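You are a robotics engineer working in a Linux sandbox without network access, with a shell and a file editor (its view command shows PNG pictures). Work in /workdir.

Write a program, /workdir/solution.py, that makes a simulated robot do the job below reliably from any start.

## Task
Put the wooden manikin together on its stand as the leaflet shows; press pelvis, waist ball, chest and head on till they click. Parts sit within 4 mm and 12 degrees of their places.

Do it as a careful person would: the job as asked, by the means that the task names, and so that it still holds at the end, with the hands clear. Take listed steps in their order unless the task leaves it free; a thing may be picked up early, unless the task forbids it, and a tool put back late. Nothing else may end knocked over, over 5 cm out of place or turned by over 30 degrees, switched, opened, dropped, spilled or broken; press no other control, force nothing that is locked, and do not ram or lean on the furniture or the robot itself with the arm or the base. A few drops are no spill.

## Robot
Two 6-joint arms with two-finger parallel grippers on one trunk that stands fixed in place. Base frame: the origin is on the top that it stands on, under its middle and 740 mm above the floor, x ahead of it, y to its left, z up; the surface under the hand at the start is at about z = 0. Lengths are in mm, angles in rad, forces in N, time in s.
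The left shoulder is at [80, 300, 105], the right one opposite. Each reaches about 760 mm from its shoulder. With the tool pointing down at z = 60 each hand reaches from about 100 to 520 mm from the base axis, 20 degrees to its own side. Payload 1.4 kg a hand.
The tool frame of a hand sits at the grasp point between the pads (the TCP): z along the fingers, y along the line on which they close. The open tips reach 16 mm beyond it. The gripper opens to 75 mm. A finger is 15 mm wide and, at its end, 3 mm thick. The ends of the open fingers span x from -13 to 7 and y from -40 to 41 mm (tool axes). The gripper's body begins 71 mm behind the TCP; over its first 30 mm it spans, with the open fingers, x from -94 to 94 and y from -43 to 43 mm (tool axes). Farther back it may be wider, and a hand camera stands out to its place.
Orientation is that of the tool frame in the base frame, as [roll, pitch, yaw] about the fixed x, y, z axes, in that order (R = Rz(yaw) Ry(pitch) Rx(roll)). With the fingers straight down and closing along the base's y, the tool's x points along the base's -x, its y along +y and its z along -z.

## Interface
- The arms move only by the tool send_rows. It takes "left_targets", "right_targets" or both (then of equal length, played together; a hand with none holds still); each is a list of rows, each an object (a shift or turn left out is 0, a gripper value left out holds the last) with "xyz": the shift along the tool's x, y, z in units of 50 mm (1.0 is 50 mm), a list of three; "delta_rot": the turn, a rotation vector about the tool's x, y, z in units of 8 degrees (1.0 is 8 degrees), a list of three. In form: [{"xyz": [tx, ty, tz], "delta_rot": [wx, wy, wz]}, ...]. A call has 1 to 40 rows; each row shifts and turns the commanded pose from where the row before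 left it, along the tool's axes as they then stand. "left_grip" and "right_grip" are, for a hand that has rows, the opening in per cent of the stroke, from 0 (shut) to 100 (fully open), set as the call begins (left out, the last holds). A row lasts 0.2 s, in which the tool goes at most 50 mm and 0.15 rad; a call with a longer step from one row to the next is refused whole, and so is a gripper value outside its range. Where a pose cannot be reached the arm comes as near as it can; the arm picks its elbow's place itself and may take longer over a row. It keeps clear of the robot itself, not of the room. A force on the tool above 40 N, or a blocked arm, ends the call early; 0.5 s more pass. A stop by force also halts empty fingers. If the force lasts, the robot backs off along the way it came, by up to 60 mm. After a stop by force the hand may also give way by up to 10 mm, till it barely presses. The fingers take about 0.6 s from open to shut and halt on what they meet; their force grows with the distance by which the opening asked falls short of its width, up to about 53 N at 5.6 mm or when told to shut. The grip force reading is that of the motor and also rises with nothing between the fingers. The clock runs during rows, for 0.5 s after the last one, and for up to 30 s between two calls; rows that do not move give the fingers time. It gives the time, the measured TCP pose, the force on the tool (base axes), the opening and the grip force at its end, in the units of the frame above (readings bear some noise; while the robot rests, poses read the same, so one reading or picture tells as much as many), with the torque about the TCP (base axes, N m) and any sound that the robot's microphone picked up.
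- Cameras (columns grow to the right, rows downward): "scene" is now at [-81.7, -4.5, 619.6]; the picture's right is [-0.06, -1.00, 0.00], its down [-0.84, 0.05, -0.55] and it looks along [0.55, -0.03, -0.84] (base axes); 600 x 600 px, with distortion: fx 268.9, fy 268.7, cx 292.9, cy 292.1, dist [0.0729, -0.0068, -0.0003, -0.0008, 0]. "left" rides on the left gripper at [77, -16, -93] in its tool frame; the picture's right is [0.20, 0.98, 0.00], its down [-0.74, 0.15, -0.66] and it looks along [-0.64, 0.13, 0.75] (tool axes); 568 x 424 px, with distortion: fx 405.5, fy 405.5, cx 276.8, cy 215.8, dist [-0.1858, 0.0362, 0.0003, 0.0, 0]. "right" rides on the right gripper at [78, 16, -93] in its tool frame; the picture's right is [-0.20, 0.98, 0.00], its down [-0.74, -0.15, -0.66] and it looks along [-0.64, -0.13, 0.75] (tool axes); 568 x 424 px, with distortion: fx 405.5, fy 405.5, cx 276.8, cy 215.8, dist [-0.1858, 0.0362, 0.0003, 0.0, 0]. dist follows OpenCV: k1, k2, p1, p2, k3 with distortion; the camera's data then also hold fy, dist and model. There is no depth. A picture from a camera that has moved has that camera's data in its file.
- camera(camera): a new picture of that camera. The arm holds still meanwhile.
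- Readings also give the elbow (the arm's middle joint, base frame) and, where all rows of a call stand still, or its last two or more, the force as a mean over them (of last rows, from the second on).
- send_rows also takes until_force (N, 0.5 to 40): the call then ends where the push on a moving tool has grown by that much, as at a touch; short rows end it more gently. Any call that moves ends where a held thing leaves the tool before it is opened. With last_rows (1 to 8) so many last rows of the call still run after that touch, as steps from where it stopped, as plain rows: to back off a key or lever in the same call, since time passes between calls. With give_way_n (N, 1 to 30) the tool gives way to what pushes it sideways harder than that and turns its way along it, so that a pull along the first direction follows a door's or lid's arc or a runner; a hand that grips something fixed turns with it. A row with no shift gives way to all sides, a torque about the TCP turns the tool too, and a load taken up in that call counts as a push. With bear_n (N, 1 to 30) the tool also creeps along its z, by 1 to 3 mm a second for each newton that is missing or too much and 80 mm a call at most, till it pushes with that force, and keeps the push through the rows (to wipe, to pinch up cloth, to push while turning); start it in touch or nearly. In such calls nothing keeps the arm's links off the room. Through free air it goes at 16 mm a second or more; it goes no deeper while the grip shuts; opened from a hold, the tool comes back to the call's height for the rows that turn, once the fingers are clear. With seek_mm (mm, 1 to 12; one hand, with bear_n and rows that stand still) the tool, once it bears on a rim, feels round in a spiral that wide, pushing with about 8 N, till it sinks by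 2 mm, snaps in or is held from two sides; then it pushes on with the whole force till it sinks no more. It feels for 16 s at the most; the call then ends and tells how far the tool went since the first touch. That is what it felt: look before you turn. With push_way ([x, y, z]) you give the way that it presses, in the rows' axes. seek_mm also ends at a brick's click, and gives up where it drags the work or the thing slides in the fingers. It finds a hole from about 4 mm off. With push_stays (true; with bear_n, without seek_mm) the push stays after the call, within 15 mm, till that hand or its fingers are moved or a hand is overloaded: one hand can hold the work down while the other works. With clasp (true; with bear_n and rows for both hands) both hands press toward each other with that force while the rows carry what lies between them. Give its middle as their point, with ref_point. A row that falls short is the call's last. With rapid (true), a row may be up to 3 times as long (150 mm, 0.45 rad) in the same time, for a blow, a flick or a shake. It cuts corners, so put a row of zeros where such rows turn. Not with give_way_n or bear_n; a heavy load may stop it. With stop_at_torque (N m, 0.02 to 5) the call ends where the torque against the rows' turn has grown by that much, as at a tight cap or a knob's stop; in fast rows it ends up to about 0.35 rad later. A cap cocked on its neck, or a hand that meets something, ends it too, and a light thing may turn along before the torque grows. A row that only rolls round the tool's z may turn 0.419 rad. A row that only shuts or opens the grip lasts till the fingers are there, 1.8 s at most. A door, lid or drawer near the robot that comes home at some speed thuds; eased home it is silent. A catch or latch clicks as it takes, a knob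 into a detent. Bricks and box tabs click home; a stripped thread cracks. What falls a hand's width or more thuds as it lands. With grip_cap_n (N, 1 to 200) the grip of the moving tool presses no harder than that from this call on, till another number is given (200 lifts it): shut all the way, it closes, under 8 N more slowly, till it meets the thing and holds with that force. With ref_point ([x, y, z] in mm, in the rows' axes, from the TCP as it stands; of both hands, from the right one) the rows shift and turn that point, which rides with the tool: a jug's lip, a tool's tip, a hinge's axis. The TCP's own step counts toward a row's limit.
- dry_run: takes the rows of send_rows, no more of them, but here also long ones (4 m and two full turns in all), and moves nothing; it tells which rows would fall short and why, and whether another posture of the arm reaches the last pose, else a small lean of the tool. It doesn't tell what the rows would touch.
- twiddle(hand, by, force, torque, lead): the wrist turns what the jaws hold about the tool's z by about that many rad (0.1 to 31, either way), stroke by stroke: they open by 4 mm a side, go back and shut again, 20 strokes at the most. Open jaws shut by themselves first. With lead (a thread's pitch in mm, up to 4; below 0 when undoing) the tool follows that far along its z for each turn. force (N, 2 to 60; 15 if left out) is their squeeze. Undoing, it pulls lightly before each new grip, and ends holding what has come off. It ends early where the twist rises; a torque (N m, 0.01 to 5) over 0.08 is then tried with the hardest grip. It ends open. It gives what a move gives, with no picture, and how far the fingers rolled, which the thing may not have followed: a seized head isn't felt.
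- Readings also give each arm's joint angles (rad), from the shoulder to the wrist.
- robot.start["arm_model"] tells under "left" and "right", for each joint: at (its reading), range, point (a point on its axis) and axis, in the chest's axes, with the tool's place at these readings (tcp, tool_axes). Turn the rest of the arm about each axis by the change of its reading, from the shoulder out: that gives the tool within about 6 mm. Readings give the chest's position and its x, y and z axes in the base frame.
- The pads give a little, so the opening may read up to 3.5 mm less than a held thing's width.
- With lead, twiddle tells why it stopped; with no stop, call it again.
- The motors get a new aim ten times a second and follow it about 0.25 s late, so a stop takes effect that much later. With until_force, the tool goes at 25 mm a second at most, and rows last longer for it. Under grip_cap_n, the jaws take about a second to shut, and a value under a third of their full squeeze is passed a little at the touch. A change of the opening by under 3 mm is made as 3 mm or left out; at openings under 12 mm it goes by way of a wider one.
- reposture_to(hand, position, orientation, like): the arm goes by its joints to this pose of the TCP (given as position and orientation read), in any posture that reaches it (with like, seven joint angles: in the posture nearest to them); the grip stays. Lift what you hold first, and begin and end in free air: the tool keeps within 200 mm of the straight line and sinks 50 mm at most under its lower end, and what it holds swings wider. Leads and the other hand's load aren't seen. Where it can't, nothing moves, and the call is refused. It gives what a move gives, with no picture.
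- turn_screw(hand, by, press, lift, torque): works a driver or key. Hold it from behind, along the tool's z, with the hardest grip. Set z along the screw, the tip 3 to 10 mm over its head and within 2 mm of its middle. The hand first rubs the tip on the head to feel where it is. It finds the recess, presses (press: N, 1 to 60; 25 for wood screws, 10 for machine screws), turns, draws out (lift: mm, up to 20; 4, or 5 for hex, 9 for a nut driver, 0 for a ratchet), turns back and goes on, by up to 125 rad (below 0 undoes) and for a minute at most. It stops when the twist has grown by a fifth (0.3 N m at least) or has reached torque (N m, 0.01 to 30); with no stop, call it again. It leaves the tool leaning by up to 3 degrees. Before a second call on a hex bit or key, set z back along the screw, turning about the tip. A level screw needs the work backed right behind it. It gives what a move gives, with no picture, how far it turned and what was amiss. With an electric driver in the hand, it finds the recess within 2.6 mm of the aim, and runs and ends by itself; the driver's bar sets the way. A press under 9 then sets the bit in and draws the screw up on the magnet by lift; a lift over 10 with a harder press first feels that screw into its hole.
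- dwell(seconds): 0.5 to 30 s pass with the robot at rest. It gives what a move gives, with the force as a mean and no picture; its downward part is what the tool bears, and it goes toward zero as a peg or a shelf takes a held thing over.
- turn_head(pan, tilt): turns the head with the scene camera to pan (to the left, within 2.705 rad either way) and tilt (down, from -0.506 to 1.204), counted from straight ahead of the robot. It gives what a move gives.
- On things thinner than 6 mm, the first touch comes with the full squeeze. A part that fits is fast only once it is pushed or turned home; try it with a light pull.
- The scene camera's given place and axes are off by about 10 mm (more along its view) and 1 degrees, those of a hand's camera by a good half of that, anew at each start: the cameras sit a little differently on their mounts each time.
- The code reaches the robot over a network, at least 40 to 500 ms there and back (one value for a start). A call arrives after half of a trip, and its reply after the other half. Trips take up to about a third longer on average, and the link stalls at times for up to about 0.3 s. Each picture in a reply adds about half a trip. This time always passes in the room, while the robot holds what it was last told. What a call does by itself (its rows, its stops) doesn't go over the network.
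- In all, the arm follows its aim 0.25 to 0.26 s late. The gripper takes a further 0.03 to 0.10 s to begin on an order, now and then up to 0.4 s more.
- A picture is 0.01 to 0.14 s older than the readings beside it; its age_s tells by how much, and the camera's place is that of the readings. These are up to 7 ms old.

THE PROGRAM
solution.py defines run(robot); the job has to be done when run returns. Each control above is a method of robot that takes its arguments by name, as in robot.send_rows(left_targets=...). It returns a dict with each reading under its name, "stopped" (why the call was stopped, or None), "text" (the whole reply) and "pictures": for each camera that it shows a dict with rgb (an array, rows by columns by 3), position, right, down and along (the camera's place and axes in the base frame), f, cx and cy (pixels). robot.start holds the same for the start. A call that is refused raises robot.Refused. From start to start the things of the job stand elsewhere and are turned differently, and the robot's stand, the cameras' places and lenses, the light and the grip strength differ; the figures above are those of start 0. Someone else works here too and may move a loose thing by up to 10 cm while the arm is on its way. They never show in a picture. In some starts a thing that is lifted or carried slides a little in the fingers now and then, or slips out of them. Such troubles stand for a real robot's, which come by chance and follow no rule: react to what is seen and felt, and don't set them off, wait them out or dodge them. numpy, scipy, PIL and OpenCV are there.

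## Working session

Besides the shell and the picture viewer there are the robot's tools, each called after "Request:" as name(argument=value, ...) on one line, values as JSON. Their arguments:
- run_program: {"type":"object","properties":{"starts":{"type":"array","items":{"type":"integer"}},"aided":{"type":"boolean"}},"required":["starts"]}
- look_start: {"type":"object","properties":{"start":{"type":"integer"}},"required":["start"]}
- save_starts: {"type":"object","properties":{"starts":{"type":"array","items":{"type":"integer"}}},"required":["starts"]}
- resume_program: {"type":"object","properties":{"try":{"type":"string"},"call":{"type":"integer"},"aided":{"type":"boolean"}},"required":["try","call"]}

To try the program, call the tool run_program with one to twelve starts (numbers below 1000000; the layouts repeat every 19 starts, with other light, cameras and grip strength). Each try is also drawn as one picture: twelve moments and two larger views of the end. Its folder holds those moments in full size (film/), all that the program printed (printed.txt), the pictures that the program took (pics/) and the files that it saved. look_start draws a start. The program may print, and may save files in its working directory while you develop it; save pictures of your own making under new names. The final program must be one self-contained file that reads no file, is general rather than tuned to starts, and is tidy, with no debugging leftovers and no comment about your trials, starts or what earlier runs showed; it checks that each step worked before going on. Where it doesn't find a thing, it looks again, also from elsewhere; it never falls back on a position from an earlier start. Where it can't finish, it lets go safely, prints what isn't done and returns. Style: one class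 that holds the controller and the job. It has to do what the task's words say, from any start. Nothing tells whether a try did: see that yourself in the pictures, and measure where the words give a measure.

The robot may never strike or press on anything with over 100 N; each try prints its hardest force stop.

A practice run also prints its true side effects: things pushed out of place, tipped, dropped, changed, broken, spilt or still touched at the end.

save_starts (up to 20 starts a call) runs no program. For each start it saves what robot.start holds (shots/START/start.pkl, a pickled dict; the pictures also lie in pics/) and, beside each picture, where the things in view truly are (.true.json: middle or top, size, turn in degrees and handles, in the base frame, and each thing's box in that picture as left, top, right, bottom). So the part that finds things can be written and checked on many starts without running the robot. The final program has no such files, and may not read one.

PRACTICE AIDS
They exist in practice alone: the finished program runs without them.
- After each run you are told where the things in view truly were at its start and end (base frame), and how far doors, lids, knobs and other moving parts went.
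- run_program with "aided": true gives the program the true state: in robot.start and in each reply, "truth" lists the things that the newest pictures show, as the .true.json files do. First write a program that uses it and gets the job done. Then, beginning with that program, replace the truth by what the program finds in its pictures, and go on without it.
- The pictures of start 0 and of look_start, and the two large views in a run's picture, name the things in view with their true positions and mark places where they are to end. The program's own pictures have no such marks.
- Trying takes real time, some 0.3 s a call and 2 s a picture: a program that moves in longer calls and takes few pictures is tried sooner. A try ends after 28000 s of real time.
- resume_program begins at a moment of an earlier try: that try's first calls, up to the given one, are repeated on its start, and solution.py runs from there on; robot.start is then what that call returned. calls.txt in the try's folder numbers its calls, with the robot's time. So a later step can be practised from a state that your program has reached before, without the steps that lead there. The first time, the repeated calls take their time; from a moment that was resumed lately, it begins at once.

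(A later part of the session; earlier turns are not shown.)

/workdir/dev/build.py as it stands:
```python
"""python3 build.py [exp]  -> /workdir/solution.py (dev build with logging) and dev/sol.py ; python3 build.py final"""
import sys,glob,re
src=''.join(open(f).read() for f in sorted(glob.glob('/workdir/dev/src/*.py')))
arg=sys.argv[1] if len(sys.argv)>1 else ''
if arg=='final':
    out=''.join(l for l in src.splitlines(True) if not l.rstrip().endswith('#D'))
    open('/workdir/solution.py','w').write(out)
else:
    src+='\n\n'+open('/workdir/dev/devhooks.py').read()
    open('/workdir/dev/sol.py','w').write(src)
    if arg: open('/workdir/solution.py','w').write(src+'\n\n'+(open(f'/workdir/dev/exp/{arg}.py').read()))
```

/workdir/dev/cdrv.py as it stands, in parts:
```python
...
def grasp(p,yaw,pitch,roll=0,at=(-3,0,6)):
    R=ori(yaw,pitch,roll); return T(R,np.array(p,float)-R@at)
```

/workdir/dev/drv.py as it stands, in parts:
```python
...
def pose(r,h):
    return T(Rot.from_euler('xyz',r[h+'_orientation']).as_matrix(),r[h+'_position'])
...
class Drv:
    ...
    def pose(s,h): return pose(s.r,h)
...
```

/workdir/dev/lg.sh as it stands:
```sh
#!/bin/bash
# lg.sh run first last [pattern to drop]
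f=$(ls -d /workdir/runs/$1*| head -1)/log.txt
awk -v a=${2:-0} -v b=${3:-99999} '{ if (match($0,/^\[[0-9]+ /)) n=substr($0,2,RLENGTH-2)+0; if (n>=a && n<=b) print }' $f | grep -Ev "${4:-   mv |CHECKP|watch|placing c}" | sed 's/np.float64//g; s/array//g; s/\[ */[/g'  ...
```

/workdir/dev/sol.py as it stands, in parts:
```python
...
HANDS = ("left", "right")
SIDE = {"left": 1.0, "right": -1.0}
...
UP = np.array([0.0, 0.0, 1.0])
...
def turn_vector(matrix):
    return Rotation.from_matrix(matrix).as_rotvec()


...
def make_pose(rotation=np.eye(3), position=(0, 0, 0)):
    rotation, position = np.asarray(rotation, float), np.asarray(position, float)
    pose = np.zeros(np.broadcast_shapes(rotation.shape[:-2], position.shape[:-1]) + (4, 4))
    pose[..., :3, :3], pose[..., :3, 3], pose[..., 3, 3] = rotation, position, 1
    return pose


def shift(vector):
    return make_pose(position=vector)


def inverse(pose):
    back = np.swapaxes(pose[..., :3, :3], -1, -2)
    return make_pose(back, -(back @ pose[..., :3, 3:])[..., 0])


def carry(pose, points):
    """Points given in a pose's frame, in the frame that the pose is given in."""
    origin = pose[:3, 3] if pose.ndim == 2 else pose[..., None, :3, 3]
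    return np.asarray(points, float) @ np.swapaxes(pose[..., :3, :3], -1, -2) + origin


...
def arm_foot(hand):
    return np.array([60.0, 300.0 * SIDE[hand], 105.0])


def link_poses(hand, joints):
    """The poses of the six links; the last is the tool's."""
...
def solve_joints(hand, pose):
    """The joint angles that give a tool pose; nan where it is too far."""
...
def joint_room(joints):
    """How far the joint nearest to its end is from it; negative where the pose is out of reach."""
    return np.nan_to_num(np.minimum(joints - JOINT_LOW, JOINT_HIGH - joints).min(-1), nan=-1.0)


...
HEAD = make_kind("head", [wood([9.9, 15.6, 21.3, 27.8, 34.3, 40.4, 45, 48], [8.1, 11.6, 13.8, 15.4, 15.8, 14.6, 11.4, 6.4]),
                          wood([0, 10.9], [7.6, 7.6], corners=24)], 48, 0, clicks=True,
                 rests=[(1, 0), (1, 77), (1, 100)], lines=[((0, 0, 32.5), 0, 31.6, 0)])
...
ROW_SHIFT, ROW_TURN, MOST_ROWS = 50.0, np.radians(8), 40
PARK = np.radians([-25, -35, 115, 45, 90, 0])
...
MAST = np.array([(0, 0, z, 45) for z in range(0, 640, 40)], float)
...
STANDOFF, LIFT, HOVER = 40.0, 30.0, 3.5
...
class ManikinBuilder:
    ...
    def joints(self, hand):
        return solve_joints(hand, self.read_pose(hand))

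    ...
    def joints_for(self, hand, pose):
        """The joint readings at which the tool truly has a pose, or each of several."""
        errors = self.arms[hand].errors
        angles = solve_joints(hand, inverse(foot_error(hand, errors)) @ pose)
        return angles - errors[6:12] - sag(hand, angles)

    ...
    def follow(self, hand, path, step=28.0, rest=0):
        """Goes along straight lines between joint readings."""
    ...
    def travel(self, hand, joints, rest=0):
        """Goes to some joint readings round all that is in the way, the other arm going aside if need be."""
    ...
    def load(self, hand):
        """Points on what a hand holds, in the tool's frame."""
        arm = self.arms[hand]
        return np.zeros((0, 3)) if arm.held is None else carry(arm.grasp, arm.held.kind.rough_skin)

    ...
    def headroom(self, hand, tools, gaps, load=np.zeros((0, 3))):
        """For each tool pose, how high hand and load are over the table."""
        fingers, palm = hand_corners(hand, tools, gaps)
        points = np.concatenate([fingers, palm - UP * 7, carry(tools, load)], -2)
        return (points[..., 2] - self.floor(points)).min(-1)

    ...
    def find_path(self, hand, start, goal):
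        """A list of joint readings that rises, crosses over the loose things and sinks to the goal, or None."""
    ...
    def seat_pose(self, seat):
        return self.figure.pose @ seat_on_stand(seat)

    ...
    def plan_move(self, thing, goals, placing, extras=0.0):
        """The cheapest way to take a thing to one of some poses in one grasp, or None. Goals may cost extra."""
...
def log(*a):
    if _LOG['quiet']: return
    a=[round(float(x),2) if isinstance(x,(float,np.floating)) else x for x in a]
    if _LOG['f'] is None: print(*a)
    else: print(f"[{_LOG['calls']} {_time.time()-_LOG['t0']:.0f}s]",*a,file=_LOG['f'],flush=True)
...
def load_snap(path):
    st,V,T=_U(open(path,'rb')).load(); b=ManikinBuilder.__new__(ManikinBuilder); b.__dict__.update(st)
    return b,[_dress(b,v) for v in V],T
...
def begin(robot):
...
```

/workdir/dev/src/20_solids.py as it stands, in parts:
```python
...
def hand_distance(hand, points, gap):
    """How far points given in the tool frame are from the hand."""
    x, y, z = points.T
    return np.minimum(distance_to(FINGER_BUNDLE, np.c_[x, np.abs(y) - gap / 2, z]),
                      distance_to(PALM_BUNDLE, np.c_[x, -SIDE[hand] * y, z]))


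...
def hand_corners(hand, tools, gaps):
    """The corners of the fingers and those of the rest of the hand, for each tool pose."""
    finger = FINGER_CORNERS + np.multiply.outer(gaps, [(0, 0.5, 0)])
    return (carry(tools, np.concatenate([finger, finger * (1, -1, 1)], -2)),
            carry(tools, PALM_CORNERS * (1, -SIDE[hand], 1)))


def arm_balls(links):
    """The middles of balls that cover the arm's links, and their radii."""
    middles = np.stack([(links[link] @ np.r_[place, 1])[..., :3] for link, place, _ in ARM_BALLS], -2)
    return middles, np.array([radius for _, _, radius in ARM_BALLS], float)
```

Request:
resume_program(try="021_start0", call=394)

```text
start 0: the program ran to its end; ended at 794 s after 62 calls; force stops 0; side effects: none; picture: runs/022_start0/film.png
truly, at the start (base frame, mm): manikin foot middle [224.0, 218.0, 25.0], turned 157.0 degrees; manikin shin middle [381.0, 49.0, 44.0], turned -43.0 degrees; manikin thigh middle [231.0, 35.0, 46.0], turned -99.0 degrees; manikin foot middle [468.0, 127.0, 25.0], turned -140.0 degrees; manikin shin middle [215.0, 95.0, 44.0], turned -165.0 degrees; manikin thigh middle [221.0, -139.0, 46.0], turned 63.0 degrees; manikin arm middle [425.0, 211.0, 88.0], turned 90.0 degrees; manikin arm middle [425.0, -281.0, 88.0], turned -90.0 degrees; manikin pelvis middle [148.0, -69.0, 21.0], turned -13.0 degrees; manikin waist ball middle [307.0, -177.0, 26.0], turned -152.0 degrees; manikin chest middle [440.0, -23.0, 27.0], turned 173.0 degrees; manikin head middle [196.0, -292.0, 17.0], turned -118.0 degrees; folded orange t-shirt middle [335.0, 432.0, 31.0], turned -89.0 degrees; folded orange t-shirt middle [343.0, 437.0, 10.0], turned -91.0 degrees; blue towel middle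 [329.0, -541.0, 27.0], its own corners [[376.0, -579.0, 7.0], [429.0, -474.0, 9.0], [271.0, -449.0, 7.0], [244.0, -633.0, 50.0]], 24% lying open; white tray middle [370.0, -540.0, 13.0], turned -90.0 degrees
truly, at the end (base frame, mm): manikin foot middle [324.0, -21.0, 43.0], turned -90.0 degrees; manikin shin middle [335.0, -59.0, 82.0], turned 66.0 degrees; manikin thigh middle [335.0, -21.0, 142.0], turned -177.0 degrees; manikin foot middle [324.0, -59.0, 43.0], turned -91.0 degrees; manikin shin middle [335.0, -21.0, 82.0], turned 109.0 degrees; manikin thigh middle [335.0, -59.0, 142.0], turned 164.0 degrees; manikin arm middle [337.0, -3.0, 215.0], turned 87.0 degrees; manikin arm middle [332.0, -77.0, 215.0], turned -93.0 degrees; manikin pelvis middle [335.0, -40.0, 188.0], turned 88.0 degrees; manikin waist ball middle [335.0, -40.0, 214.0], turned 129.0 degrees; manikin chest middle [335.0, -40.0, 251.0], turned 87.0 degrees; manikin head middle [196.0, -292.0, 17.0], turned -118.0 degrees; manikin stand middle [335.0, -40.0, 94.0], turned -90.0 degrees; manikin kit board middle [460.0, -40.0, 72.0], turned -90.0 degrees; white tray middle [370.0, -540.0, 13.0], turned -90.0 degrees; manikin leaflet middle [607.0, -40.0, 142.0], turned -90.0 degrees
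Setback: the right arm stopped: out of reach
Setback: the right arm stopped: out of reach
Setback: the right arm stopped: out of reach
```

```bash
cd /workdir/dev; ./lg.sh 022 394 500 | head -70; ./lg.sh 022 445 500 "CHECKP" | tail -20
```

```text
[394 0s] resumed /workdir/runs/021_start0/ck_0394.pkl 689.5 689.7 [([308.8, -29.4, 286.9], [308.8, -29.4, 286.8]), ([353.2, -160.2, 265.3], [353.3, -1
[394 8s] PLAN arm left 3.1 [429.39 183.95 144.77] [335.36 -26.65 271.53] [-2.47 30. 4.6 ] [0.22 -0.84 -0.5 ]
[397 19s] recheck arm [-0.25 1.68 0.2 0.3 0.09 0.82] 0.63 98
[402 26s] guesses [0.61 0.58 0.58 0.56 0.57 0.45 0.36]
[402 26s] in hand [0.47 -0.87 -0.7 2.99 0.5 1.32] 0.58 117
[406 38s] in hand [-0.07 -0.28 0.37 -1. -0.51 0.47] 0.68 272 ((0.66), 272, ([0. , 0.1, 0. , 0. , -0.1, 0.1]))
[406 38s] miss [-2.44 -2.51 -9.29 0.96 -0.26 -0.42]
[410 42s] in hand [0.11 0.13 0.04 -0.02 -0.15 -0.02] 0.67 262 ((0.67), 268, ([-0.1, 0. , -0.1, 0. , -0. , -0.1]))
[410 42s] miss [-0.56 -0.29 0.84 -0.04 -0.28 -0.29]
[411 44s] down [0.12 -0.39 10.29] 0
[412 48s] down [-0.67 -0.96 10.27] 1
[413 53s] down [-0.77 -0.63 9.53] 2
[414 59s] down [-0.66 -0.4 5.92] 0
[415 64s] down [-0.15 -0.5 0.32] 0
[417 65s] in hand [-0.1 0.78 0.11 -0.23 -0.34 0.89] 0.65 229 ((0.69), 246, ([-0.2, 0.6, -0.2, 0. , 0. , -0.3]))
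[417 65s] seated [-0.54 -0.4 0.56]
[422 71s] LEFT left arm [-0.38 -0.14 0.86 -2.35 -0.15 2.03] 0.74 244 False
[422 73s] PLAN arm right 5.06 [419.01 -275.88 144.48] [332.01 -69.83 271.5 ] [1.39 25.97 5.05] [-0.17 -0.65 -0.74]
[425 80s] guesses [0.62 0.04 0.5 0.24 0.2 0.59 0.59]
[425 80s] recheck arm [-1.27 -1.25 0.62 0.15 -0.21 0.27] 0.59 94
[431 88s] guesses [0.6 0.56 0.57 0.55 0.55 0.5 0.38]
[431 88s] in hand [-0.61 0.55 -0.3 -1.07 0.24 0.63] 0.57 97
[436 99s] in hand [0.55 0.98 -0.42 0.65 0.61 0.91] 0.64 228 ((0.65), 654, ([0.1, -0.9, 0.4, -0. , -0.1, -0. ]))
[436 99s] miss [-2.97 -1.62 -10.23 -0.61 -1.42 -0.87]
[440 103s] in hand [-0.64 -0.4 0.11 -0.16 -0.14 0.59] 0.63 223 ((0.65), 624, ([-0.2, -0.7, 0.4, -0. , -0.2, 0.2]))
[440 103s] miss [-0.13 0.26 0.13 -0.03 -0.73 -0.48]
[441 105s] down [-0.79 -0.51 10.5 ] 0
[442 108s] down [-0.62 0.11 9.82] 1
[443 111s] down [-0.18 -0.27 7.92] 0
[444 113s] down [-0.04 -0.4 2.93] 0
[445 116s] down [0.03 -0.21 0.13] 0
[447 118s] guesses [0.62 0.59 0.59 0.18 0.36 0.59 0.45]
[447 118s] in hand [0.44 -0.05 0.32 0.16 -0.25 -0.26] 0.59 194 ((0.64), 612, ([0.5, -0.8, 0.2, -0.1, -0. , 0. ]))
[447 118s] seated [-0.58 0.29 0.66]
[452 125s] guesses [0.6 0.57 0.37]
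[452 125s] LEFT right arm [-0.05 0.06 0.68 2.26 -0.08 -0.93] 0.57 200 False
[452 127s] PLAN head right 1.24 [211.4 -306.96 19.87] [333.4 -49.22 272.28] [-7.78 -1.65 33.34] [0.97 0.21 -0.1 ]
[454 131s] SETBACK the right arm stopped: out of reach
[454 132s] PLAN head right 1.24 [211.4 -306.96 19.87] [333.4 -49.22 272.28] [-7.78 -1.65 33.34] [0.97 0.21 -0.1 ]
[455 132s] SETBACK the right arm stopped: out of reach
[455 132s] PLAN head right 1.24 [211.4 -306.96 19.87] [333.4 -49.22 272.28] [-7.78 -1.65 33.34] [0.97 0.21 -0.1 ]
[456 133s] SETBACK the right arm stopped: out of reach
[456 133s] Traceback (most recent call last):
 File "solution.py", line 1786, in build
 self.advance([seat for seat in empty if seat.kind is empty[0].kind])
 ~~~~~~~~~~~~^^^^^^^^^^^^^^^^^^^^^^^^^^^^^^^^^^^^^^^^^^^^^^^^^^^^^^^^
 File "solution.py", line 1764, in advance
 self.take_next(seats[0].kind, [self.seat_pose(seat) for seat in seats])
 ~~~~~~~~~~~~~~^^^^^^^^^^^^^^^^^^^^^^^^^^^^^^^^^^^^^^^^^^^^^^^^^^^^^^^^^
 File "solution.py", line 1736, in take_next
 self.pick(plan)
 ~~~~~~~~~^^^^^^
 File "solution.py", line 1548, in pick
 self.travel(hand, self.joints_for(hand, before @ plan.grasp @ shift(UP * -STANDOFF)), rest=3)
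 ~~~~~~~~~~~^^^^^^^^^^^^^^^^^^^^^^^^^^^^^^^^^^^^^^^^^^^^^^^^^^^^^^^^^^^^^^^^^^^^^^^^^^^^^^^^^^
 File "solution.py", line 984, in travel
 self.follow(hand, path, rest=rest)
 ~~~~~~~~~~~^^^^^^^^^^^^^^^^^^^^^^^
 File "solution.py", line 970, in follow
 self.send(hand, aims, rest)
 ~~~~~~~~~^^^^^^^^^^^^^^^^^^
 File "solution.py", line 924, in send
 raise Setback(f"the {hand} arm stopped: {self.reading['stopped'] or 'out of reach'}")
RuntimeError: the right arm stopped: out of reach

During handling of the above exception, another exception occurred:

Traceback (most recent call last):
 File "solution.py", line 1929, in run
 try: b.build()
 File "solution.py", line 924, in send
 raise Setback(f"the {hand} arm stopped: {self.reading['stopped'] or 'out of reach'}")
RuntimeError: the right arm stopped: out of reach

During handling of the above exception, another exception occurred:

Traceback (most recent call last):
 File "solution.py", line 1929, in run
 try: b.build()
 ~~~~~~~^^
 File "solution.py", line 1789, in build
 log('SETBACK',setback); self.count_setback() #D
 ~~~~~~~~~~~~~~~~~~^^
 File "solution.py", line 1895, in _count
 if _LOG['n']>_LOG.get('most',6): raise Exception('too many setbacks')
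 ^^^^^^^^^^^^^^^^^^^^^^^^^^^^^^^^^^^^
Exception: too many setbacks
```

```bash
cd /workdir/dev && W=700 ./lg.sh 022 449 456 "CHECKP|File|~~|self\." | grep -E " mv |PLAN" | cut -c1-600; cat > t20.py <<'E'
from off import *
b,_,_=load_snap('/workdir/runs/022_start0/ck_0452.pkl')
seat=b.seats[-1]; th=[t for t in b.things if t.kind is HEAD][0]
plan=b.plan_move(th,[b.seat_pose(seat)],True); h=plan.hand
goal=b.joints_for(h,th.pose@plan.grasp@shift(UP*-STANDOFF))
b.reading[h+'_finger_gap']=46.
path=b.find_path(h,b.joints(h),goal)
print(np.degrees(b.joints(h)))
for q in path: print(np.degrees(q),joint_room(q),link_poses(h,q)[-1][:3,3],link_poses(h,q)[4][:3,3],link_poses(h,q)[2][:3,3])
c,_,_=load_snap('/workdir/runs/022_start0/ck_0454.pkl'); print(np.degrees(c.joints(h)),c.reading['right_joint angles']); print(c.reading['text'])
E
export OMP_NUM_THREADS=1; python3 t20.py
```

```text
[449 123s] mv r 1 {'right_grip': 34.7} at [326.4 -100.2 280.4] lag [0.2 -1.4 0.4] F [-1.6, 0.0, -2.0] gap 26.5 0.0 
[450 124s] mv r 9 at [318.4 -125.7 315.4] lag [2.1 -1.8 1.8] F [-2.1, 0.5, -2.2] gap 26.5 0.0 
[452 127s] PLAN head right 1.24 [211.4 -306.96 19.87] [333.4 -49.22 272.28] [-7.78 -1.65 33.34] [0.97 0.21 -0.1 ]
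[453 129s] mv r 1 {'right_grip': 62.1} at [318.4 -125.7 315.5] lag [1.9 -1.6 1.9] F [0.9, 0.6, -0.3] gap 46.5 0.1 
[454 131s] mv r 21 at [177.3 -269.2 104.2] lag [2.9 13.8 43. ] F [2.6, 0.5, 2.9] gap 46.5 0.1 ["right hand out of reach, approached as far as the arm can: row 16 (row 16: the arm would meet the robot's body; short by 3.0 mm and 0.017 rad)"]
[454 132s] PLAN head right 1.24 [211.4 -306.96 19.87] [333.4 -49.22 272.28] [-7.78 -1.65 33.34] [0.97 0.21 -0.1 ]
[455 132s] mv r 6 at [177. -269.5 104.2] lag [2.6 13.5 43. ] F [0.7, -0.8, 0.5] gap 46.5 0.1 ["right hand out of reach, approached as far as the arm can: row 1 (row 1: the arm would meet the robot's body; short by 13.0 mm and 0.07 rad)"]
[455 132s] PLAN head right 1.24 [211.4 -306.96 19.87] [333.4 -49.22 272.28] [-7.78 -1.65 33.34] [0.97 0.21 -0.1 ]
[456 133s] mv r 6 at [177. -269.5 104.2] lag [2.6 13.5 43. ] F [0.4, -1.1, 1.5] gap 46.5 0.2 ["right hand out of reach, approached as far as the arm can: row 1 (row 1: the arm would meet the robot's body; short by 12.0 mm and 0.07 rad)"]
[ 24.13  -0.82  64.46  80.91  58.97 -36.77]
[  55.71  -40.36  143.08   82.66  101.61 -101.77] 0.09323891425806319 [ 172.5  -269.28   82.75] [ 113.12 -222.09  237.04] [ -25.05 -424.72  306.17]
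[  55.87  -40.16  148.26   77.29  101.57 -101.6 ] 0.18694879866606806 [ 172.26 -269.06   59.64] [ 112.91 -221.93  213.96] [ -24.29 -424.37  306.78]
[ 54.08 -37.98 136.79  83.59  98.22 -96.13] [0.942, -0.663, 0.0, 2.388, 1.459, 1.714, -1.679]
t: 792.2
left_position: [304.4, 17.5, 294.4]
left_orientation: [-2.292, 0.091, -2.737]
left_force: [1.4, 1.0, 1.5]
left_moment: [0.0, 0.02, -0.02]
left_finger_gap: 75.0
left_grip_force: 0.1
left_joint angles: [0.599, -0.126, 0.0, 1.56, 0.916, 1.208, 1.115]
left_elbow: [49.0, 307.0, 366.7]
right_position: [175.2, -255.3, 102.6]
right_orientation: [3.084, -0.138, -0.513]
right_force: [2.6, 0.5, 2.9]
right_moment: [-0.06, 0.11, 0.03]
right_finger_gap: 46.5
right_grip_force: 0.1
right_joint angles: [0.942, -0.663, 0.0, 2.388, 1.459, 1.714, -1.679]
right_elbow: [-24.1, -414.9, 312.9]
right hand out of reach, approached as far as the arm can: row 16 (row 16: the arm would meet the robot's body; short by 3.0 mm and 0.017 rad)
right joints allow a turn about the tool's z of: [4.363, 0.0]
chest position: [-0.1, -0.2, 105.0]
chest axes: [[1.0, 0.0, 0.0], [0.0, 1.0, 0.0], [0.0, 0.0, 1.0]]
head pan, tilt: [-0.058, 0.993]
```

```bash
cd /workdir/dev && cat > exp/d1.py <<'E'
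def run(robot):
    b=begin(robot); ch=np.random.default_rng(3); out=[]
    for hand in HANDS:
        b.follow(hand,[b.joints(hand)-(0,0.35,0,0,0,0)]); b.travel(hand,PARK,rest=3)
    for hand in ('right','left'):
        N=200000; R=Rotation.random(N,random_state=1).as_matrix(); P=ch.uniform((60,-480,10),(330,100,220),(N,3))*(1,-SIDE[hand],1)
        T=make_pose(R,P); q=solve_joints(hand,T); k=np.nonzero((joint_room(q)>0.05)&(R[:,2,2]<0.3))[0]
        k=k[b.__class__.headroom(Record(floor=lambda p:0*p[...,0]),hand,T[k],60.)>2]
        L=link_poses(hand,q[k]); c=np.concatenate(hand_corners(hand,T[k],60.),1)
        dbase=np.linalg.norm(c[...,:2]-arm_foot(hand)[:2],axis=-1).min(1); dmast=np.minimum(np.linalg.norm(c[...,:2],axis=-1).min(1),np.linalg.norm(arm_balls(L)[0][...,:2],axis=-1).min(1)-45)
        n=260 if hand=='right' else 60
        pickd=np.r_[k[dbase<85][:n],k[(dmast<110)&(dbase>85)][:n//3],k[(dmast>110)&(dbase>85)][:n//4]]
        for i in pickd:
            line=np.linspace(b.joints(hand),q[i],31)[1:]; mid=q[i]*0.5+b.joints(hand)*0.5
            line=np.r_[np.linspace(b.joints(hand),mid,9)[1:],np.linspace(mid,q[i],33)[1:]]
            aims=list(link_poses(hand,line)[-1]); steps=[inverse(a)@c for a,c in zip([b.arms[hand].aim]+aims,aims)]
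            rows=[{"xyz":(s[:3,3]/ROW_SHIFT).tolist(),"delta_rot":(turn_vector(s[:3,:3])/ROW_TURN).tolist()} for s in steps]
            try: r=b.robot.dry_run(**{hand+'_targets':rows})
            except robot.Refused as e: log('refused',e); continue
            out.append((hand,line,r['text'],{k:v for k,v in r.items() if k not in('pictures','text')}))
            if len(out)<6: log(r['text'],list(r))
            if len(out)%20==0: _pk.dump(out,open('dry.pkl','wb')); log(len(out))
    _pk.dump(out,open('dry.pkl','wb'))
E
python3 build.py d1
```

```text
(no output)
```

Request:
run_program(starts=[0])

```text
start 0: the program ran to its end; ended at 51 s after 510 calls; force stops 0; side effects: none; picture: runs/023_start0/film.png
truly, at the start (base frame, mm): manikin foot middle [224.0, 218.0, 25.0], turned 157.0 degrees; manikin shin middle [381.0, 49.0, 44.0], turned -43.0 degrees; manikin thigh middle [231.0, 35.0, 46.0], turned -99.0 degrees; manikin foot middle [468.0, 127.0, 25.0], turned -140.0 degrees; manikin shin middle [215.0, 95.0, 44.0], turned -165.0 degrees; manikin thigh middle [221.0, -139.0, 46.0], turned 63.0 degrees; manikin arm middle [425.0, 211.0, 88.0], turned 90.0 degrees; manikin arm middle [425.0, -281.0, 88.0], turned -90.0 degrees; manikin pelvis middle [148.0, -69.0, 21.0], turned -13.0 degrees; manikin waist ball middle [307.0, -177.0, 26.0], turned -152.0 degrees; manikin chest middle [440.0, -23.0, 27.0], turned 173.0 degrees; manikin head middle [196.0, -292.0, 17.0], turned -118.0 degrees; folded orange t-shirt middle [335.0, 432.0, 31.0], turned -89.0 degrees; folded orange t-shirt middle [343.0, 437.0, 10.0], turned -91.0 degrees; blue towel middle [329.0, -541.0, 27.0], its own corners [[376.0, -579.0, 7.0],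 [429.0, -474.0, 9.0], [271.0, -449.0, 7.0], [244.0, -633.0, 50.0]], 24% lying open; white tray middle [370.0, -540.0, 13.0], turned -90.0 degrees
truly, at the end (base frame, mm): manikin foot middle [224.0, 218.0, 25.0], turned 157.0 degrees; manikin shin middle [381.0, 49.0, 44.0], turned -43.0 degrees; manikin thigh middle [231.0, 35.0, 46.0], turned -99.0 degrees; manikin foot middle [468.0, 127.0, 25.0], turned -140.0 degrees; manikin shin middle [215.0, 95.0, 44.0], turned -165.0 degrees; manikin thigh middle [221.0, -139.0, 46.0], turned 63.0 degrees; manikin arm middle [425.0, 211.0, 88.0], turned 90.0 degrees; manikin arm middle [425.0, -281.0, 88.0], turned -90.0 degrees; manikin pelvis middle [148.0, -69.0, 21.0], turned -13.0 degrees; manikin waist ball middle [307.0, -177.0, 26.0], turned -152.0 degrees; manikin chest middle [440.0, -23.0, 27.0], turned 173.0 degrees; manikin head middle [196.0, -292.0, 17.0], turned -118.0 degrees; folded orange t-shirt middle [335.0, 432.0, 31.0], turned -89.0 degrees; blue towel middle [329.0, -541.0, 27.0], its own corners [[376.0, -579.0, 7.0], [429.0, -474.0, 9.0], [271.0, -449.0, 7.0], [244.0, -633.0, 50.0]], 24% lying open; folded orange t-shirt middle [343.0, 437.0, 10.0], turned -91.0 degrees; white tray middle [370.0, -540.0, 13.0], turned -90.0 degrees
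```

```bash
cd /workdir/dev && grep -v " mv " ../runs/023_start0/log.txt | head -24 | cut -c1-420; cat > t21.py <<'E'
from off import *
import re,collections
D=pickle.load(open('/workdir/runs/023_start0/dry.pkl','rb'))
C=collections.Counter()
for h,line,text,r in D:
    m=re.findall(r'row (\d+): ([^;)]*)',text)
    C[(h,m[0][1] if m else text[:50])]+=1
print(C)
E
python3 t21.py
```

```text
[5 6s] every row is in reach ['stopped', 'text', 'every row is in reach', 'pictures']
[6 6s] every row is in reach ['stopped', 'text', 'every row is in reach', 'pictures']
[7 6s] right hand would fall short: row 13, 14, 15, 16, 17, 18, 19, 20, 21, 22, 23, 24, 25, 26, 27, 28, 29, 30, 31, 32, 33, 34, 35, 36, 37, 38, 39, 40 (row 13: the arm would meet the robot's body; short by 9.0 mm and 0.052 rad; no clear posture reaches the last pose from here) ['stopped', 'text', 'right hand would fall short', 'pictures']
[8 7s] right hand would fall short: row 8, 9, 10, 11, 12, 13, 14, 15, 16, 17, 18, 19, 20, 21, 22, 23, 24, 25, 26, 27, 28, 29, 30, 31, 32, 33, 34, 35, 36, 37, 38, 39, 40 (row 8: the arm would meet the robot's body; short by 14.0 mm and 0.14 rad; no clear posture reaches the last pose from here) ['stopped', 'text', 'right hand would fall short', 'pictures']
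[9 7s] every row is in reach ['stopped', 'text', 'every row is in reach', 'pictures']
[24 9s] 20
[44 13s] 40
[64 16s] 60
[84 19s] 80
[104 22s] 100
[124 24s] 120
[144 26s] 140
[164 29s] 160
[184 31s] 180
[204 33s] 200
[224 36s] 220
[244 38s] 240
[264 40s] 260
[284 43s] 280
[304 45s] 300
[324 47s] 320
[344 50s] 340
[364 52s] 360
[384 54s] 380
Counter({('right', 'every row is in reach'): 316, ('right', "the arm would meet the robot's body"): 95, ('left', 'every row is in reach'): 70, ('left', "the arm would meet the robot's body"): 25})
```

```bash
cd /workdir/dev && cat > t21.py <<'E'
from off import *
import re
D=pickle.load(open('/workdir/runs/023_start0/dry.pkl','rb'))
bad=[];good=[]
for h,line,text,r in D:
    m=re.findall(r'row (\d+): the arm',text)
    if m:
        k=int(m[0])-1; bad.append((h,line[k])); good+=[(h,q) for q in line[:max(k-1,0)]]
    else: good+=[(h,q) for q in line]
bad.append(('right',np.radians([54.08,-37.98,136.79+1.5,83.59,98.22,-96.13])))
pickle.dump((bad,good),open('/workdir/tmp/self.pkl','wb'))
if __name__=='__main__':
  for h,q in bad[::3]:
    L=link_poses(h,q); f,p=hand_corners(h,L[-1],75.); c=np.r_[f,p]
    loc=carry(inverse(L[0]),c); r=np.hypot(loc[:,0],loc[:,1]); i=r.argmin()
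    up=carry(inverse(L[1]),c); j=np.hypot(up[:,0],up[:,1]).argmin()
    print(h[0],np.degrees(q).round(),'tcp',L[-1][:3,3].round(),'base',r[i].round(),c[i,2].round(),carry(inverse(L[-1]),c[i]).round(),'upper',np.hypot(*up[j,:2]).round(),up[j,2].round(),carry(inverse(L[-1]),c[j]).round(),'mast',np.hypot(c[:,0],c[:,1]).min().round())
E
python3 t21.py
```

```text
r [-80.  13. 146.  59.  58. -56.] tcp [ 127. -348.  -14.] base 49.0 71.0 [ 70.  32. -92.] upper 39.0 -28.0 [ 70.  32. -92.] mast 327.0
r [ 63. -33. 138.  75.  83. -74.] tcp [ 132. -205.   77.] base 56.0 141.0 [  9.  64. -65.] upper 27.0 -68.0 [ 6. 40. 16.] mast 140.0
r [112. -15. 135.  78. 105. -20.] tcp [  83. -203.   83.] base 36.0 232.0 [ 103.   32. -124.] upper 36.0 -47.0 [ 6. 41. 16.] mast 70.0
r [  6.  14. 140.  73. 122.  57.] tcp [ 125. -351.   25.] base 73.0 -14.0 [ 6. 38. 16.] upper 65.0 23.0 [  9. -65. -65.] mast 232.0
r [  5. -49. 137.  54. 113.   3.] tcp [ 232. -348.  140.] base 20.0 165.0 [ 103.    2. -124.] upper 38.0 -0.0 [103.  32. -92.] mast 276.0
r [  2. -27. 140.  48. 121.  -1.] tcp [ 238. -381.   79.] base 49.0 132.0 [ 103.   32. -124.] upper 36.0 -16.0 [103.  32. -92.] mast 314.0
r [ 48. -42. 137.  61. 109.  10.] tcp [ 193. -222.  110.] base 16.0 170.0 [ 103.    2. -124.] upper 27.0 26.0 [103.   2. -92.] mast 213.0
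r [ -2. -76. 153.  56.  96.  38.] tcp [ 202. -296.   90.] base 4.0 224.0 [ -21.  -23. -190.] upper 14.0 -77.0 [  8. -38. -32.] mast 207.0
r [  9. -64. 145.  62.  79. -56.] tcp [ 200. -282.  107.] base 15.0 256.0 [ -10.   36. -202.] upper 23.0 -102.0 [ 6. 40. 16.] mast 233.0
r [ 13. -40. 138.  77.  76. 100.] tcp [ 164. -192.  107.] base 45.0 145.0 [-95. -65. -65.] upper 41.0 2.0 [-95. -60. -52.] mast 195.0
r [ 23.  -1. 134.  69.  64. -37.] tcp [ 145. -210.   41.] base 51.0 141.0 [103.  32. -92.] upper 35.0 36.0 [103.  32. -92.] mast 214.0
r [-89.  -9. 145.  72.  50.  77.] tcp [ 201. -400.   83.] base 59.0 86.0 [-95. -64. -65.] upper 36.0 -25.0 [-95. -64. -65.] mast 364.0
r [ 50. -56. 135.  64.  95.  -2.] tcp [ 162. -205.  141.] base 1.0 182.0 [  85.   10. -117.] upper 30.0 42.0 [103.   2. -92.] mast 183.0
r [-85. -42. 138.  53.  62. -20.] tcp [ 138. -470.  119.] base 29.0 154.0 [ 103.   32. -124.] upper 38.0 3.0 [103.  32. -92.] mast 334.0
r [-59.  -4. 144.  66.  63.  61.] tcp [ 202. -324.   45.] base 78.0 81.0 [-49. -65. -65.] upper 57.0 -28.0 [-49. -65. -65.] mast 339.0
r [-47. -22. 141.  66.  97. -69.] tcp [ 105. -435.   51.] base 81.0 119.0 [  9.  65. -65.] upper 59.0 -91.0 [-6. 41. 16.] mast 380.0
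r [-79. -37. 133.  67.  82. -15.] tcp [  98. -438.  108.] base 3.0 193.0 [ 103.   32. -124.] upper 29.0 51.0 [103.  32. -92.] mast 308.0
r [ -8. -49. 141.  71.  77. -47.] tcp [ 170. -310.   90.] base 33.0 279.0 [ -10.   36. -202.] upper 33.0 -70.0 [ 6. 37. 16.] mast 275.0
r [ 47. -25. 144.  65. 106. -40.] tcp [ 183. -276.   54.] base 58.0 107.0 [  9.  64. -65.] upper 37.0 -14.0 [  9.  64. -65.] mast 169.0
r [  1. -33. 140.  78.  55.  75.] tcp [ 157. -169.  126.] base 61.0 122.0 [-95. -64. -65.] upper 43.0 -19.0 [-95. -60. -52.] mast 200.0
r [ 10. -18. 146.  65. 132.  50.] tcp [ 166. -369.   45.] base 48.0 73.0 [103.   2. -92.] upper 33.0 -31.0 [ 70.   2. -92.] mast 244.0
r [-61. -27. 134.  66.  98.   3.] tcp [ 112. -432.   86.] base 22.0 192.0 [ 103.    2. -124.] upper 31.0 47.0 [103.   2. -92.] mast 321.0
r [-37. -35. 158.  17.  98. -26.] tcp [ 216. -473.   33.] base 79.0 60.0 [ 103.   32. -124.] upper 44.0 -64.0 [ 103.   32. -124.] mast 374.0
r [ 22. -29. 133.  63. 109.   1.] tcp [ 223. -292.  100.] base 29.0 189.0 [ 103.    2. -124.] upper 37.0 31.0 [103.  32. -92.] mast 262.0
r [ 36. -39. 139.  49.  65. -17.] tcp [ 176. -142.  107.] base 38.0 150.0 [ 103.   32. -124.] upper 42.0 25.0 [ 103.   32. -124.] mast 181.0
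r [ -0. -36. 142.  71.  64. -67.] tcp [ 174. -263.   68.] base 52.0 129.0 [  9.  64. -65.] upper 43.0 4.0 [  9.  64. -65.] mast 239.0
r [ 76. -16. 135.  64. 105. -13.] tcp [ 145. -180.   65.] base 37.0 187.0 [ 103.   32. -124.] upper 35.0 46.0 [103.  32. -92.] mast 75.0
r [ 86.  -7. 119.  35. 106.  52.] tcp [ 97.  45. 114.] base 218.0 272.0 [ -10.  -36. -202.] upper 218.0 140.0 [ -10.  -36. -202.] mast 3.0
r [104.  27.  98.  55. 146. -70.] tcp [132.  86. 117.] base 311.0 142.0 [  9.  64. -65.] upper 205.0 259.0 [ 103.   32. -124.] mast 32.0
r [ 99.  20.  99.  61. 134. -55.] tcp [147.  45. 116.] base 265.0 252.0 [ 103.   32. -124.] upper 189.0 216.0 [ 103.   32. -124.] mast 9.0
r [ 87. -17. 148.   2. 101.  10.] tcp [101.  10.  47.] base 158.0 54.0 [ 103.    2. -124.] upper 118.0 -88.0 [ 103.    2. -124.] mast 31.0
r [ 99.  17. 115.  75. 122.  39.] tcp [  94. -106.   50.] base 141.0 123.0 [103.   2. -92.] upper 113.0 51.0 [103.   2. -92.] mast 19.0
l [-37.  -9. 137.  75.  84. -39.] tcp [119. 360.  52.] base 54.0 51.0 [  6. -40.  16.] upper 28.0 -59.0 [  6. -37.  16.] mast 336.0
l [-48. -45. 144.  41.  93. -18.] tcp [183. 467. 103.] base 48.0 127.0 [ 103.  -32. -124.] upper 36.0 -34.0 [103. -32. -92.] mast 353.0
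l [-12. -17. 135.  78.  85.  25.] tcp [148. 285.  78.] base 56.0 66.0 [ 6. 40. 16.] upper 24.0 -47.0 [ 6. 40. 16.] mast 240.0
l [ 99. -54. 144.  70. 107. -61.] tcp [128. 181. 103.] base 19.0 268.0 [ -10.  -36. -202.] upper 39.0 -51.0 [-49. -53. -32.] mast 122.0
l [ -43.   -4.  131.   81.   91. -103.] tcp [124. 420.  50.] base 89.0 108.0 [-50. -52. -32.] upper 69.0 -2.0 [-50. -52. -32.] mast 361.0
l [-42. -84. 166.  52. 138.  97.] tcp [109. 471.  80.] base 6.0 179.0 [ -67.   23. -190.] upper 19.0 -35.0 [ -10.   36. -138.] mast 287.0
l [ 93. -10. 142.  66. 121. -28.] tcp [158. 200.  62.] base 63.0 205.0 [ 103.  -32. -124.] upper 51.0 -13.0 [  9. -65. -65.] mast 51.0
l [ 43. -41. 138.  66. 106.  17.] tcp [178. 237.  96.] base 25.0 142.0 [103.  -2. -92.] upper 28.0 33.0 [103.  -2. -92.] mast 217.0
r [ 54. -38. 138.  84.  98. -96.] tcp [ 172. -260.   96.] base 36.0 159.0 [-50.  64. -65.] upper 36.0 2.0 [-50.  52. -32.] mast 163.0
```

```bash
cd /workdir/dev && cat > t22.py <<'E'
from off import *
bad,good=pickle.load(open('/workdir/tmp/self.pkl','rb'))
def feats(h,q):
    L=link_poses(h,q); Ti=inverse(L[-1])
    base=arm_foot(h)-np.outer([0,30,60,90],UP); up=carry(L[1],np.outer([0,30,60,90,120],UP)); mast=MAST[:,:3]
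    m,rad=arm_balls(L)
    return [hand_distance(h,carry(Ti,P),75.).min() for P in (base,up,mast)]+[(cdist(m,mast).min(1)-rad).min()]
B=np.array([feats(*x) for x in bad]); G=np.array([feats(*x) for x in good[::2]])
nm=(B[:,2]>53)&(B[:,3]>53); print(len(B),nm.sum(), 'mast ones',B[~nm][:,2:].round().tolist())
Gm=(G[:,2]>53)&(G[:,3]>53)
for r1,r2 in product((40,50,55,60,65,70),(25,30,35,40,45)):
    print(r1,r2,((B[nm,0]>r1)&(B[nm,1]>r2)).sum(),((G[Gm,0]<r1)|(G[Gm,1]<r2)).mean().round(3),end=' | ' if r2<45 else '\n')
x=B[nm]; print(x[np.argsort(-np.minimum(x[:,0],x[:,1]+15))][:14].round())
E
python3 t22.py
```

```text
121 99 mast ones [[42.0, 69.0], [53.0, 109.0], [2.0, 85.0], [-3.0, 38.0], [11.0, 42.0], [-9.0, -33.0], [14.0, -24.0], [8.0, 4.0], [2.0, 36.0], [-1.0, -34.0], [2.0, 7.0], [-28.0, -3.0], [19.0, 61.0], [-20.0, -18.0], [5.0, 25.0], [-18.0, -34.0], [26.0, 28.0], [41.0, 80.0], [18.0, 58.0], [36.0, 68.0], [-2.0, 81.0], [21.0, 13.0]]
40 25 62 0.014 | 40 30 54 0.02 | 40 35 36 0.035 | 40 40 22 0.063 | 40 45 11 0.098
50 25 29 0.043 | 50 30 29 0.045 | 50 35 26 0.052 | 50 40 18 0.072 | 50 45 9 0.1
55 25 18 0.07 | 55 30 18 0.071 | 55 35 18 0.074 | 55 40 14 0.085 | 55 45 7 0.107
60 25 9 0.097 | 60 30 9 0.099 | 60 35 9 0.101 | 60 40 8 0.106 | 60 45 6 0.117
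65 25 5 0.131 | 65 30 5 0.132 | 65 35 5 0.134 | 65 40 5 0.137 | 65 45 5 0.141
70 25 3 0.166 | 70 30 3 0.167 | 70 35 3 0.168 | 70 40 3 0.17 | 70 45 3 0.172
[[ 77.  59. 271. 188.]
 [ 73.  61. 235. 253.]
 [ 68.  52.  97. 143.]
 [ 72.  51. 282. 251.]
 [ 66.  49. 232. 250.]
 [ 62.  46. 104. 173.]
 [ 62.  44.  55. 117.]
 [ 59.  44. 107. 190.]
 [ 59.  43. 114. 195.]
 [ 58.  44.  99. 178.]
 [ 56.  41. 219. 107.]
 [ 60.  41. 124. 246.]
 [ 60.  40.  98. 170.]
 [ 55.  48. 204. 259.]]
```

```bash
cd /workdir/dev && cat >> t22.py <<'E'
print(B[-1]); h,q=bad[-1]; L=link_poses(h,q); print(hand_distance(h,carry(inverse(L[-1]),arm_foot(h)-np.outer([0,30,60,90],UP)),46.5))
for i in np.nonzero(nm)[0][np.argsort(-np.minimum(x[:,0],x[:,1]+15))][:10]:
    h,q=bad[i]; L=link_poses(h,q); f,p=hand_corners(h,L[-1],75.); c=np.r_[f,p]-arm_foot(h)*(1,1,0); k=np.hypot(c[:,0],c[:,1]).argmin()
    print(h,B[i].round(),np.degrees(q).round(),c[k].round(),carry(inverse(L[0]),c[k]+arm_foot(h)*(1,1,0)).round(),carry(inverse(L[-1]),c[k]+arm_foot(h)*(1,1,0)).round())
E
python3 t22.py | tail -12
```

```text
[ 40.59  24.09 103.18 197.35]
[ 46.37  61.89  77.76 100.57]
right [ 77.  59. 271. 188.] [-47. -22. 141.  66.  97. -69.] [ 22. -78. 119.] [ 71. -38.  14.] [  9.  65. -65.]
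left [ 73.  61. 235. 253.] [ -43.   -4.  131.   81.   91. -103.] [ 59.  66. 108.] [88.  8.  3.] [-50. -52. -32.]
right [ 68.  52.  97. 143.] [ 69. -23. 143.  62.  89. -67.] [ 46.  58. 104.] [ 71. -22.  -1.] [  9.  64. -65.]
right [ 72.  51. 282. 251.] [-59.  -4. 144.  66.  63.  61.] [ 51. -59.  81.] [ 77.  13. -24.] [-49. -65. -65.]
right [ 66.  49. 232. 250.] [-12.  -5. 141.  73. 110. -72.] [ 61. -38.  76.] [ 67. -24. -29.] [-50.  53. -32.]
right [ 62.  46. 104. 173.] [ 63. -33. 138.  75.  83. -74.] [ 42.  38. 141.] [ 52. -20.  36.] [  9.  64. -65.]
right [ 62.  44.  55. 117.] [ 80. -18. 149.  59. 132. -58.] [52. 73. 78.] [ 81. -39. -27.] [-49.  64. -65.]
right [ 59.  44. 107. 190.] [ 62. -43. 138.  73.  89. -62.] [ 34.  32. 146.] [ 44. -15.  41.] [  9.  64. -65.]
right [ 59.  43. 114. 195.] [ 49.   4. 132.  74.  86.  14.] [  5.  71. 179.] [56. 43. 74.] [103.   2. -92.]
right [ 58.  44.  99. 178.] [ 90. -59. 155.  50. 125.  38.] [-15.  26. 213.] [ 26.  15. 108.] [ -10.  -36. -202.]
```

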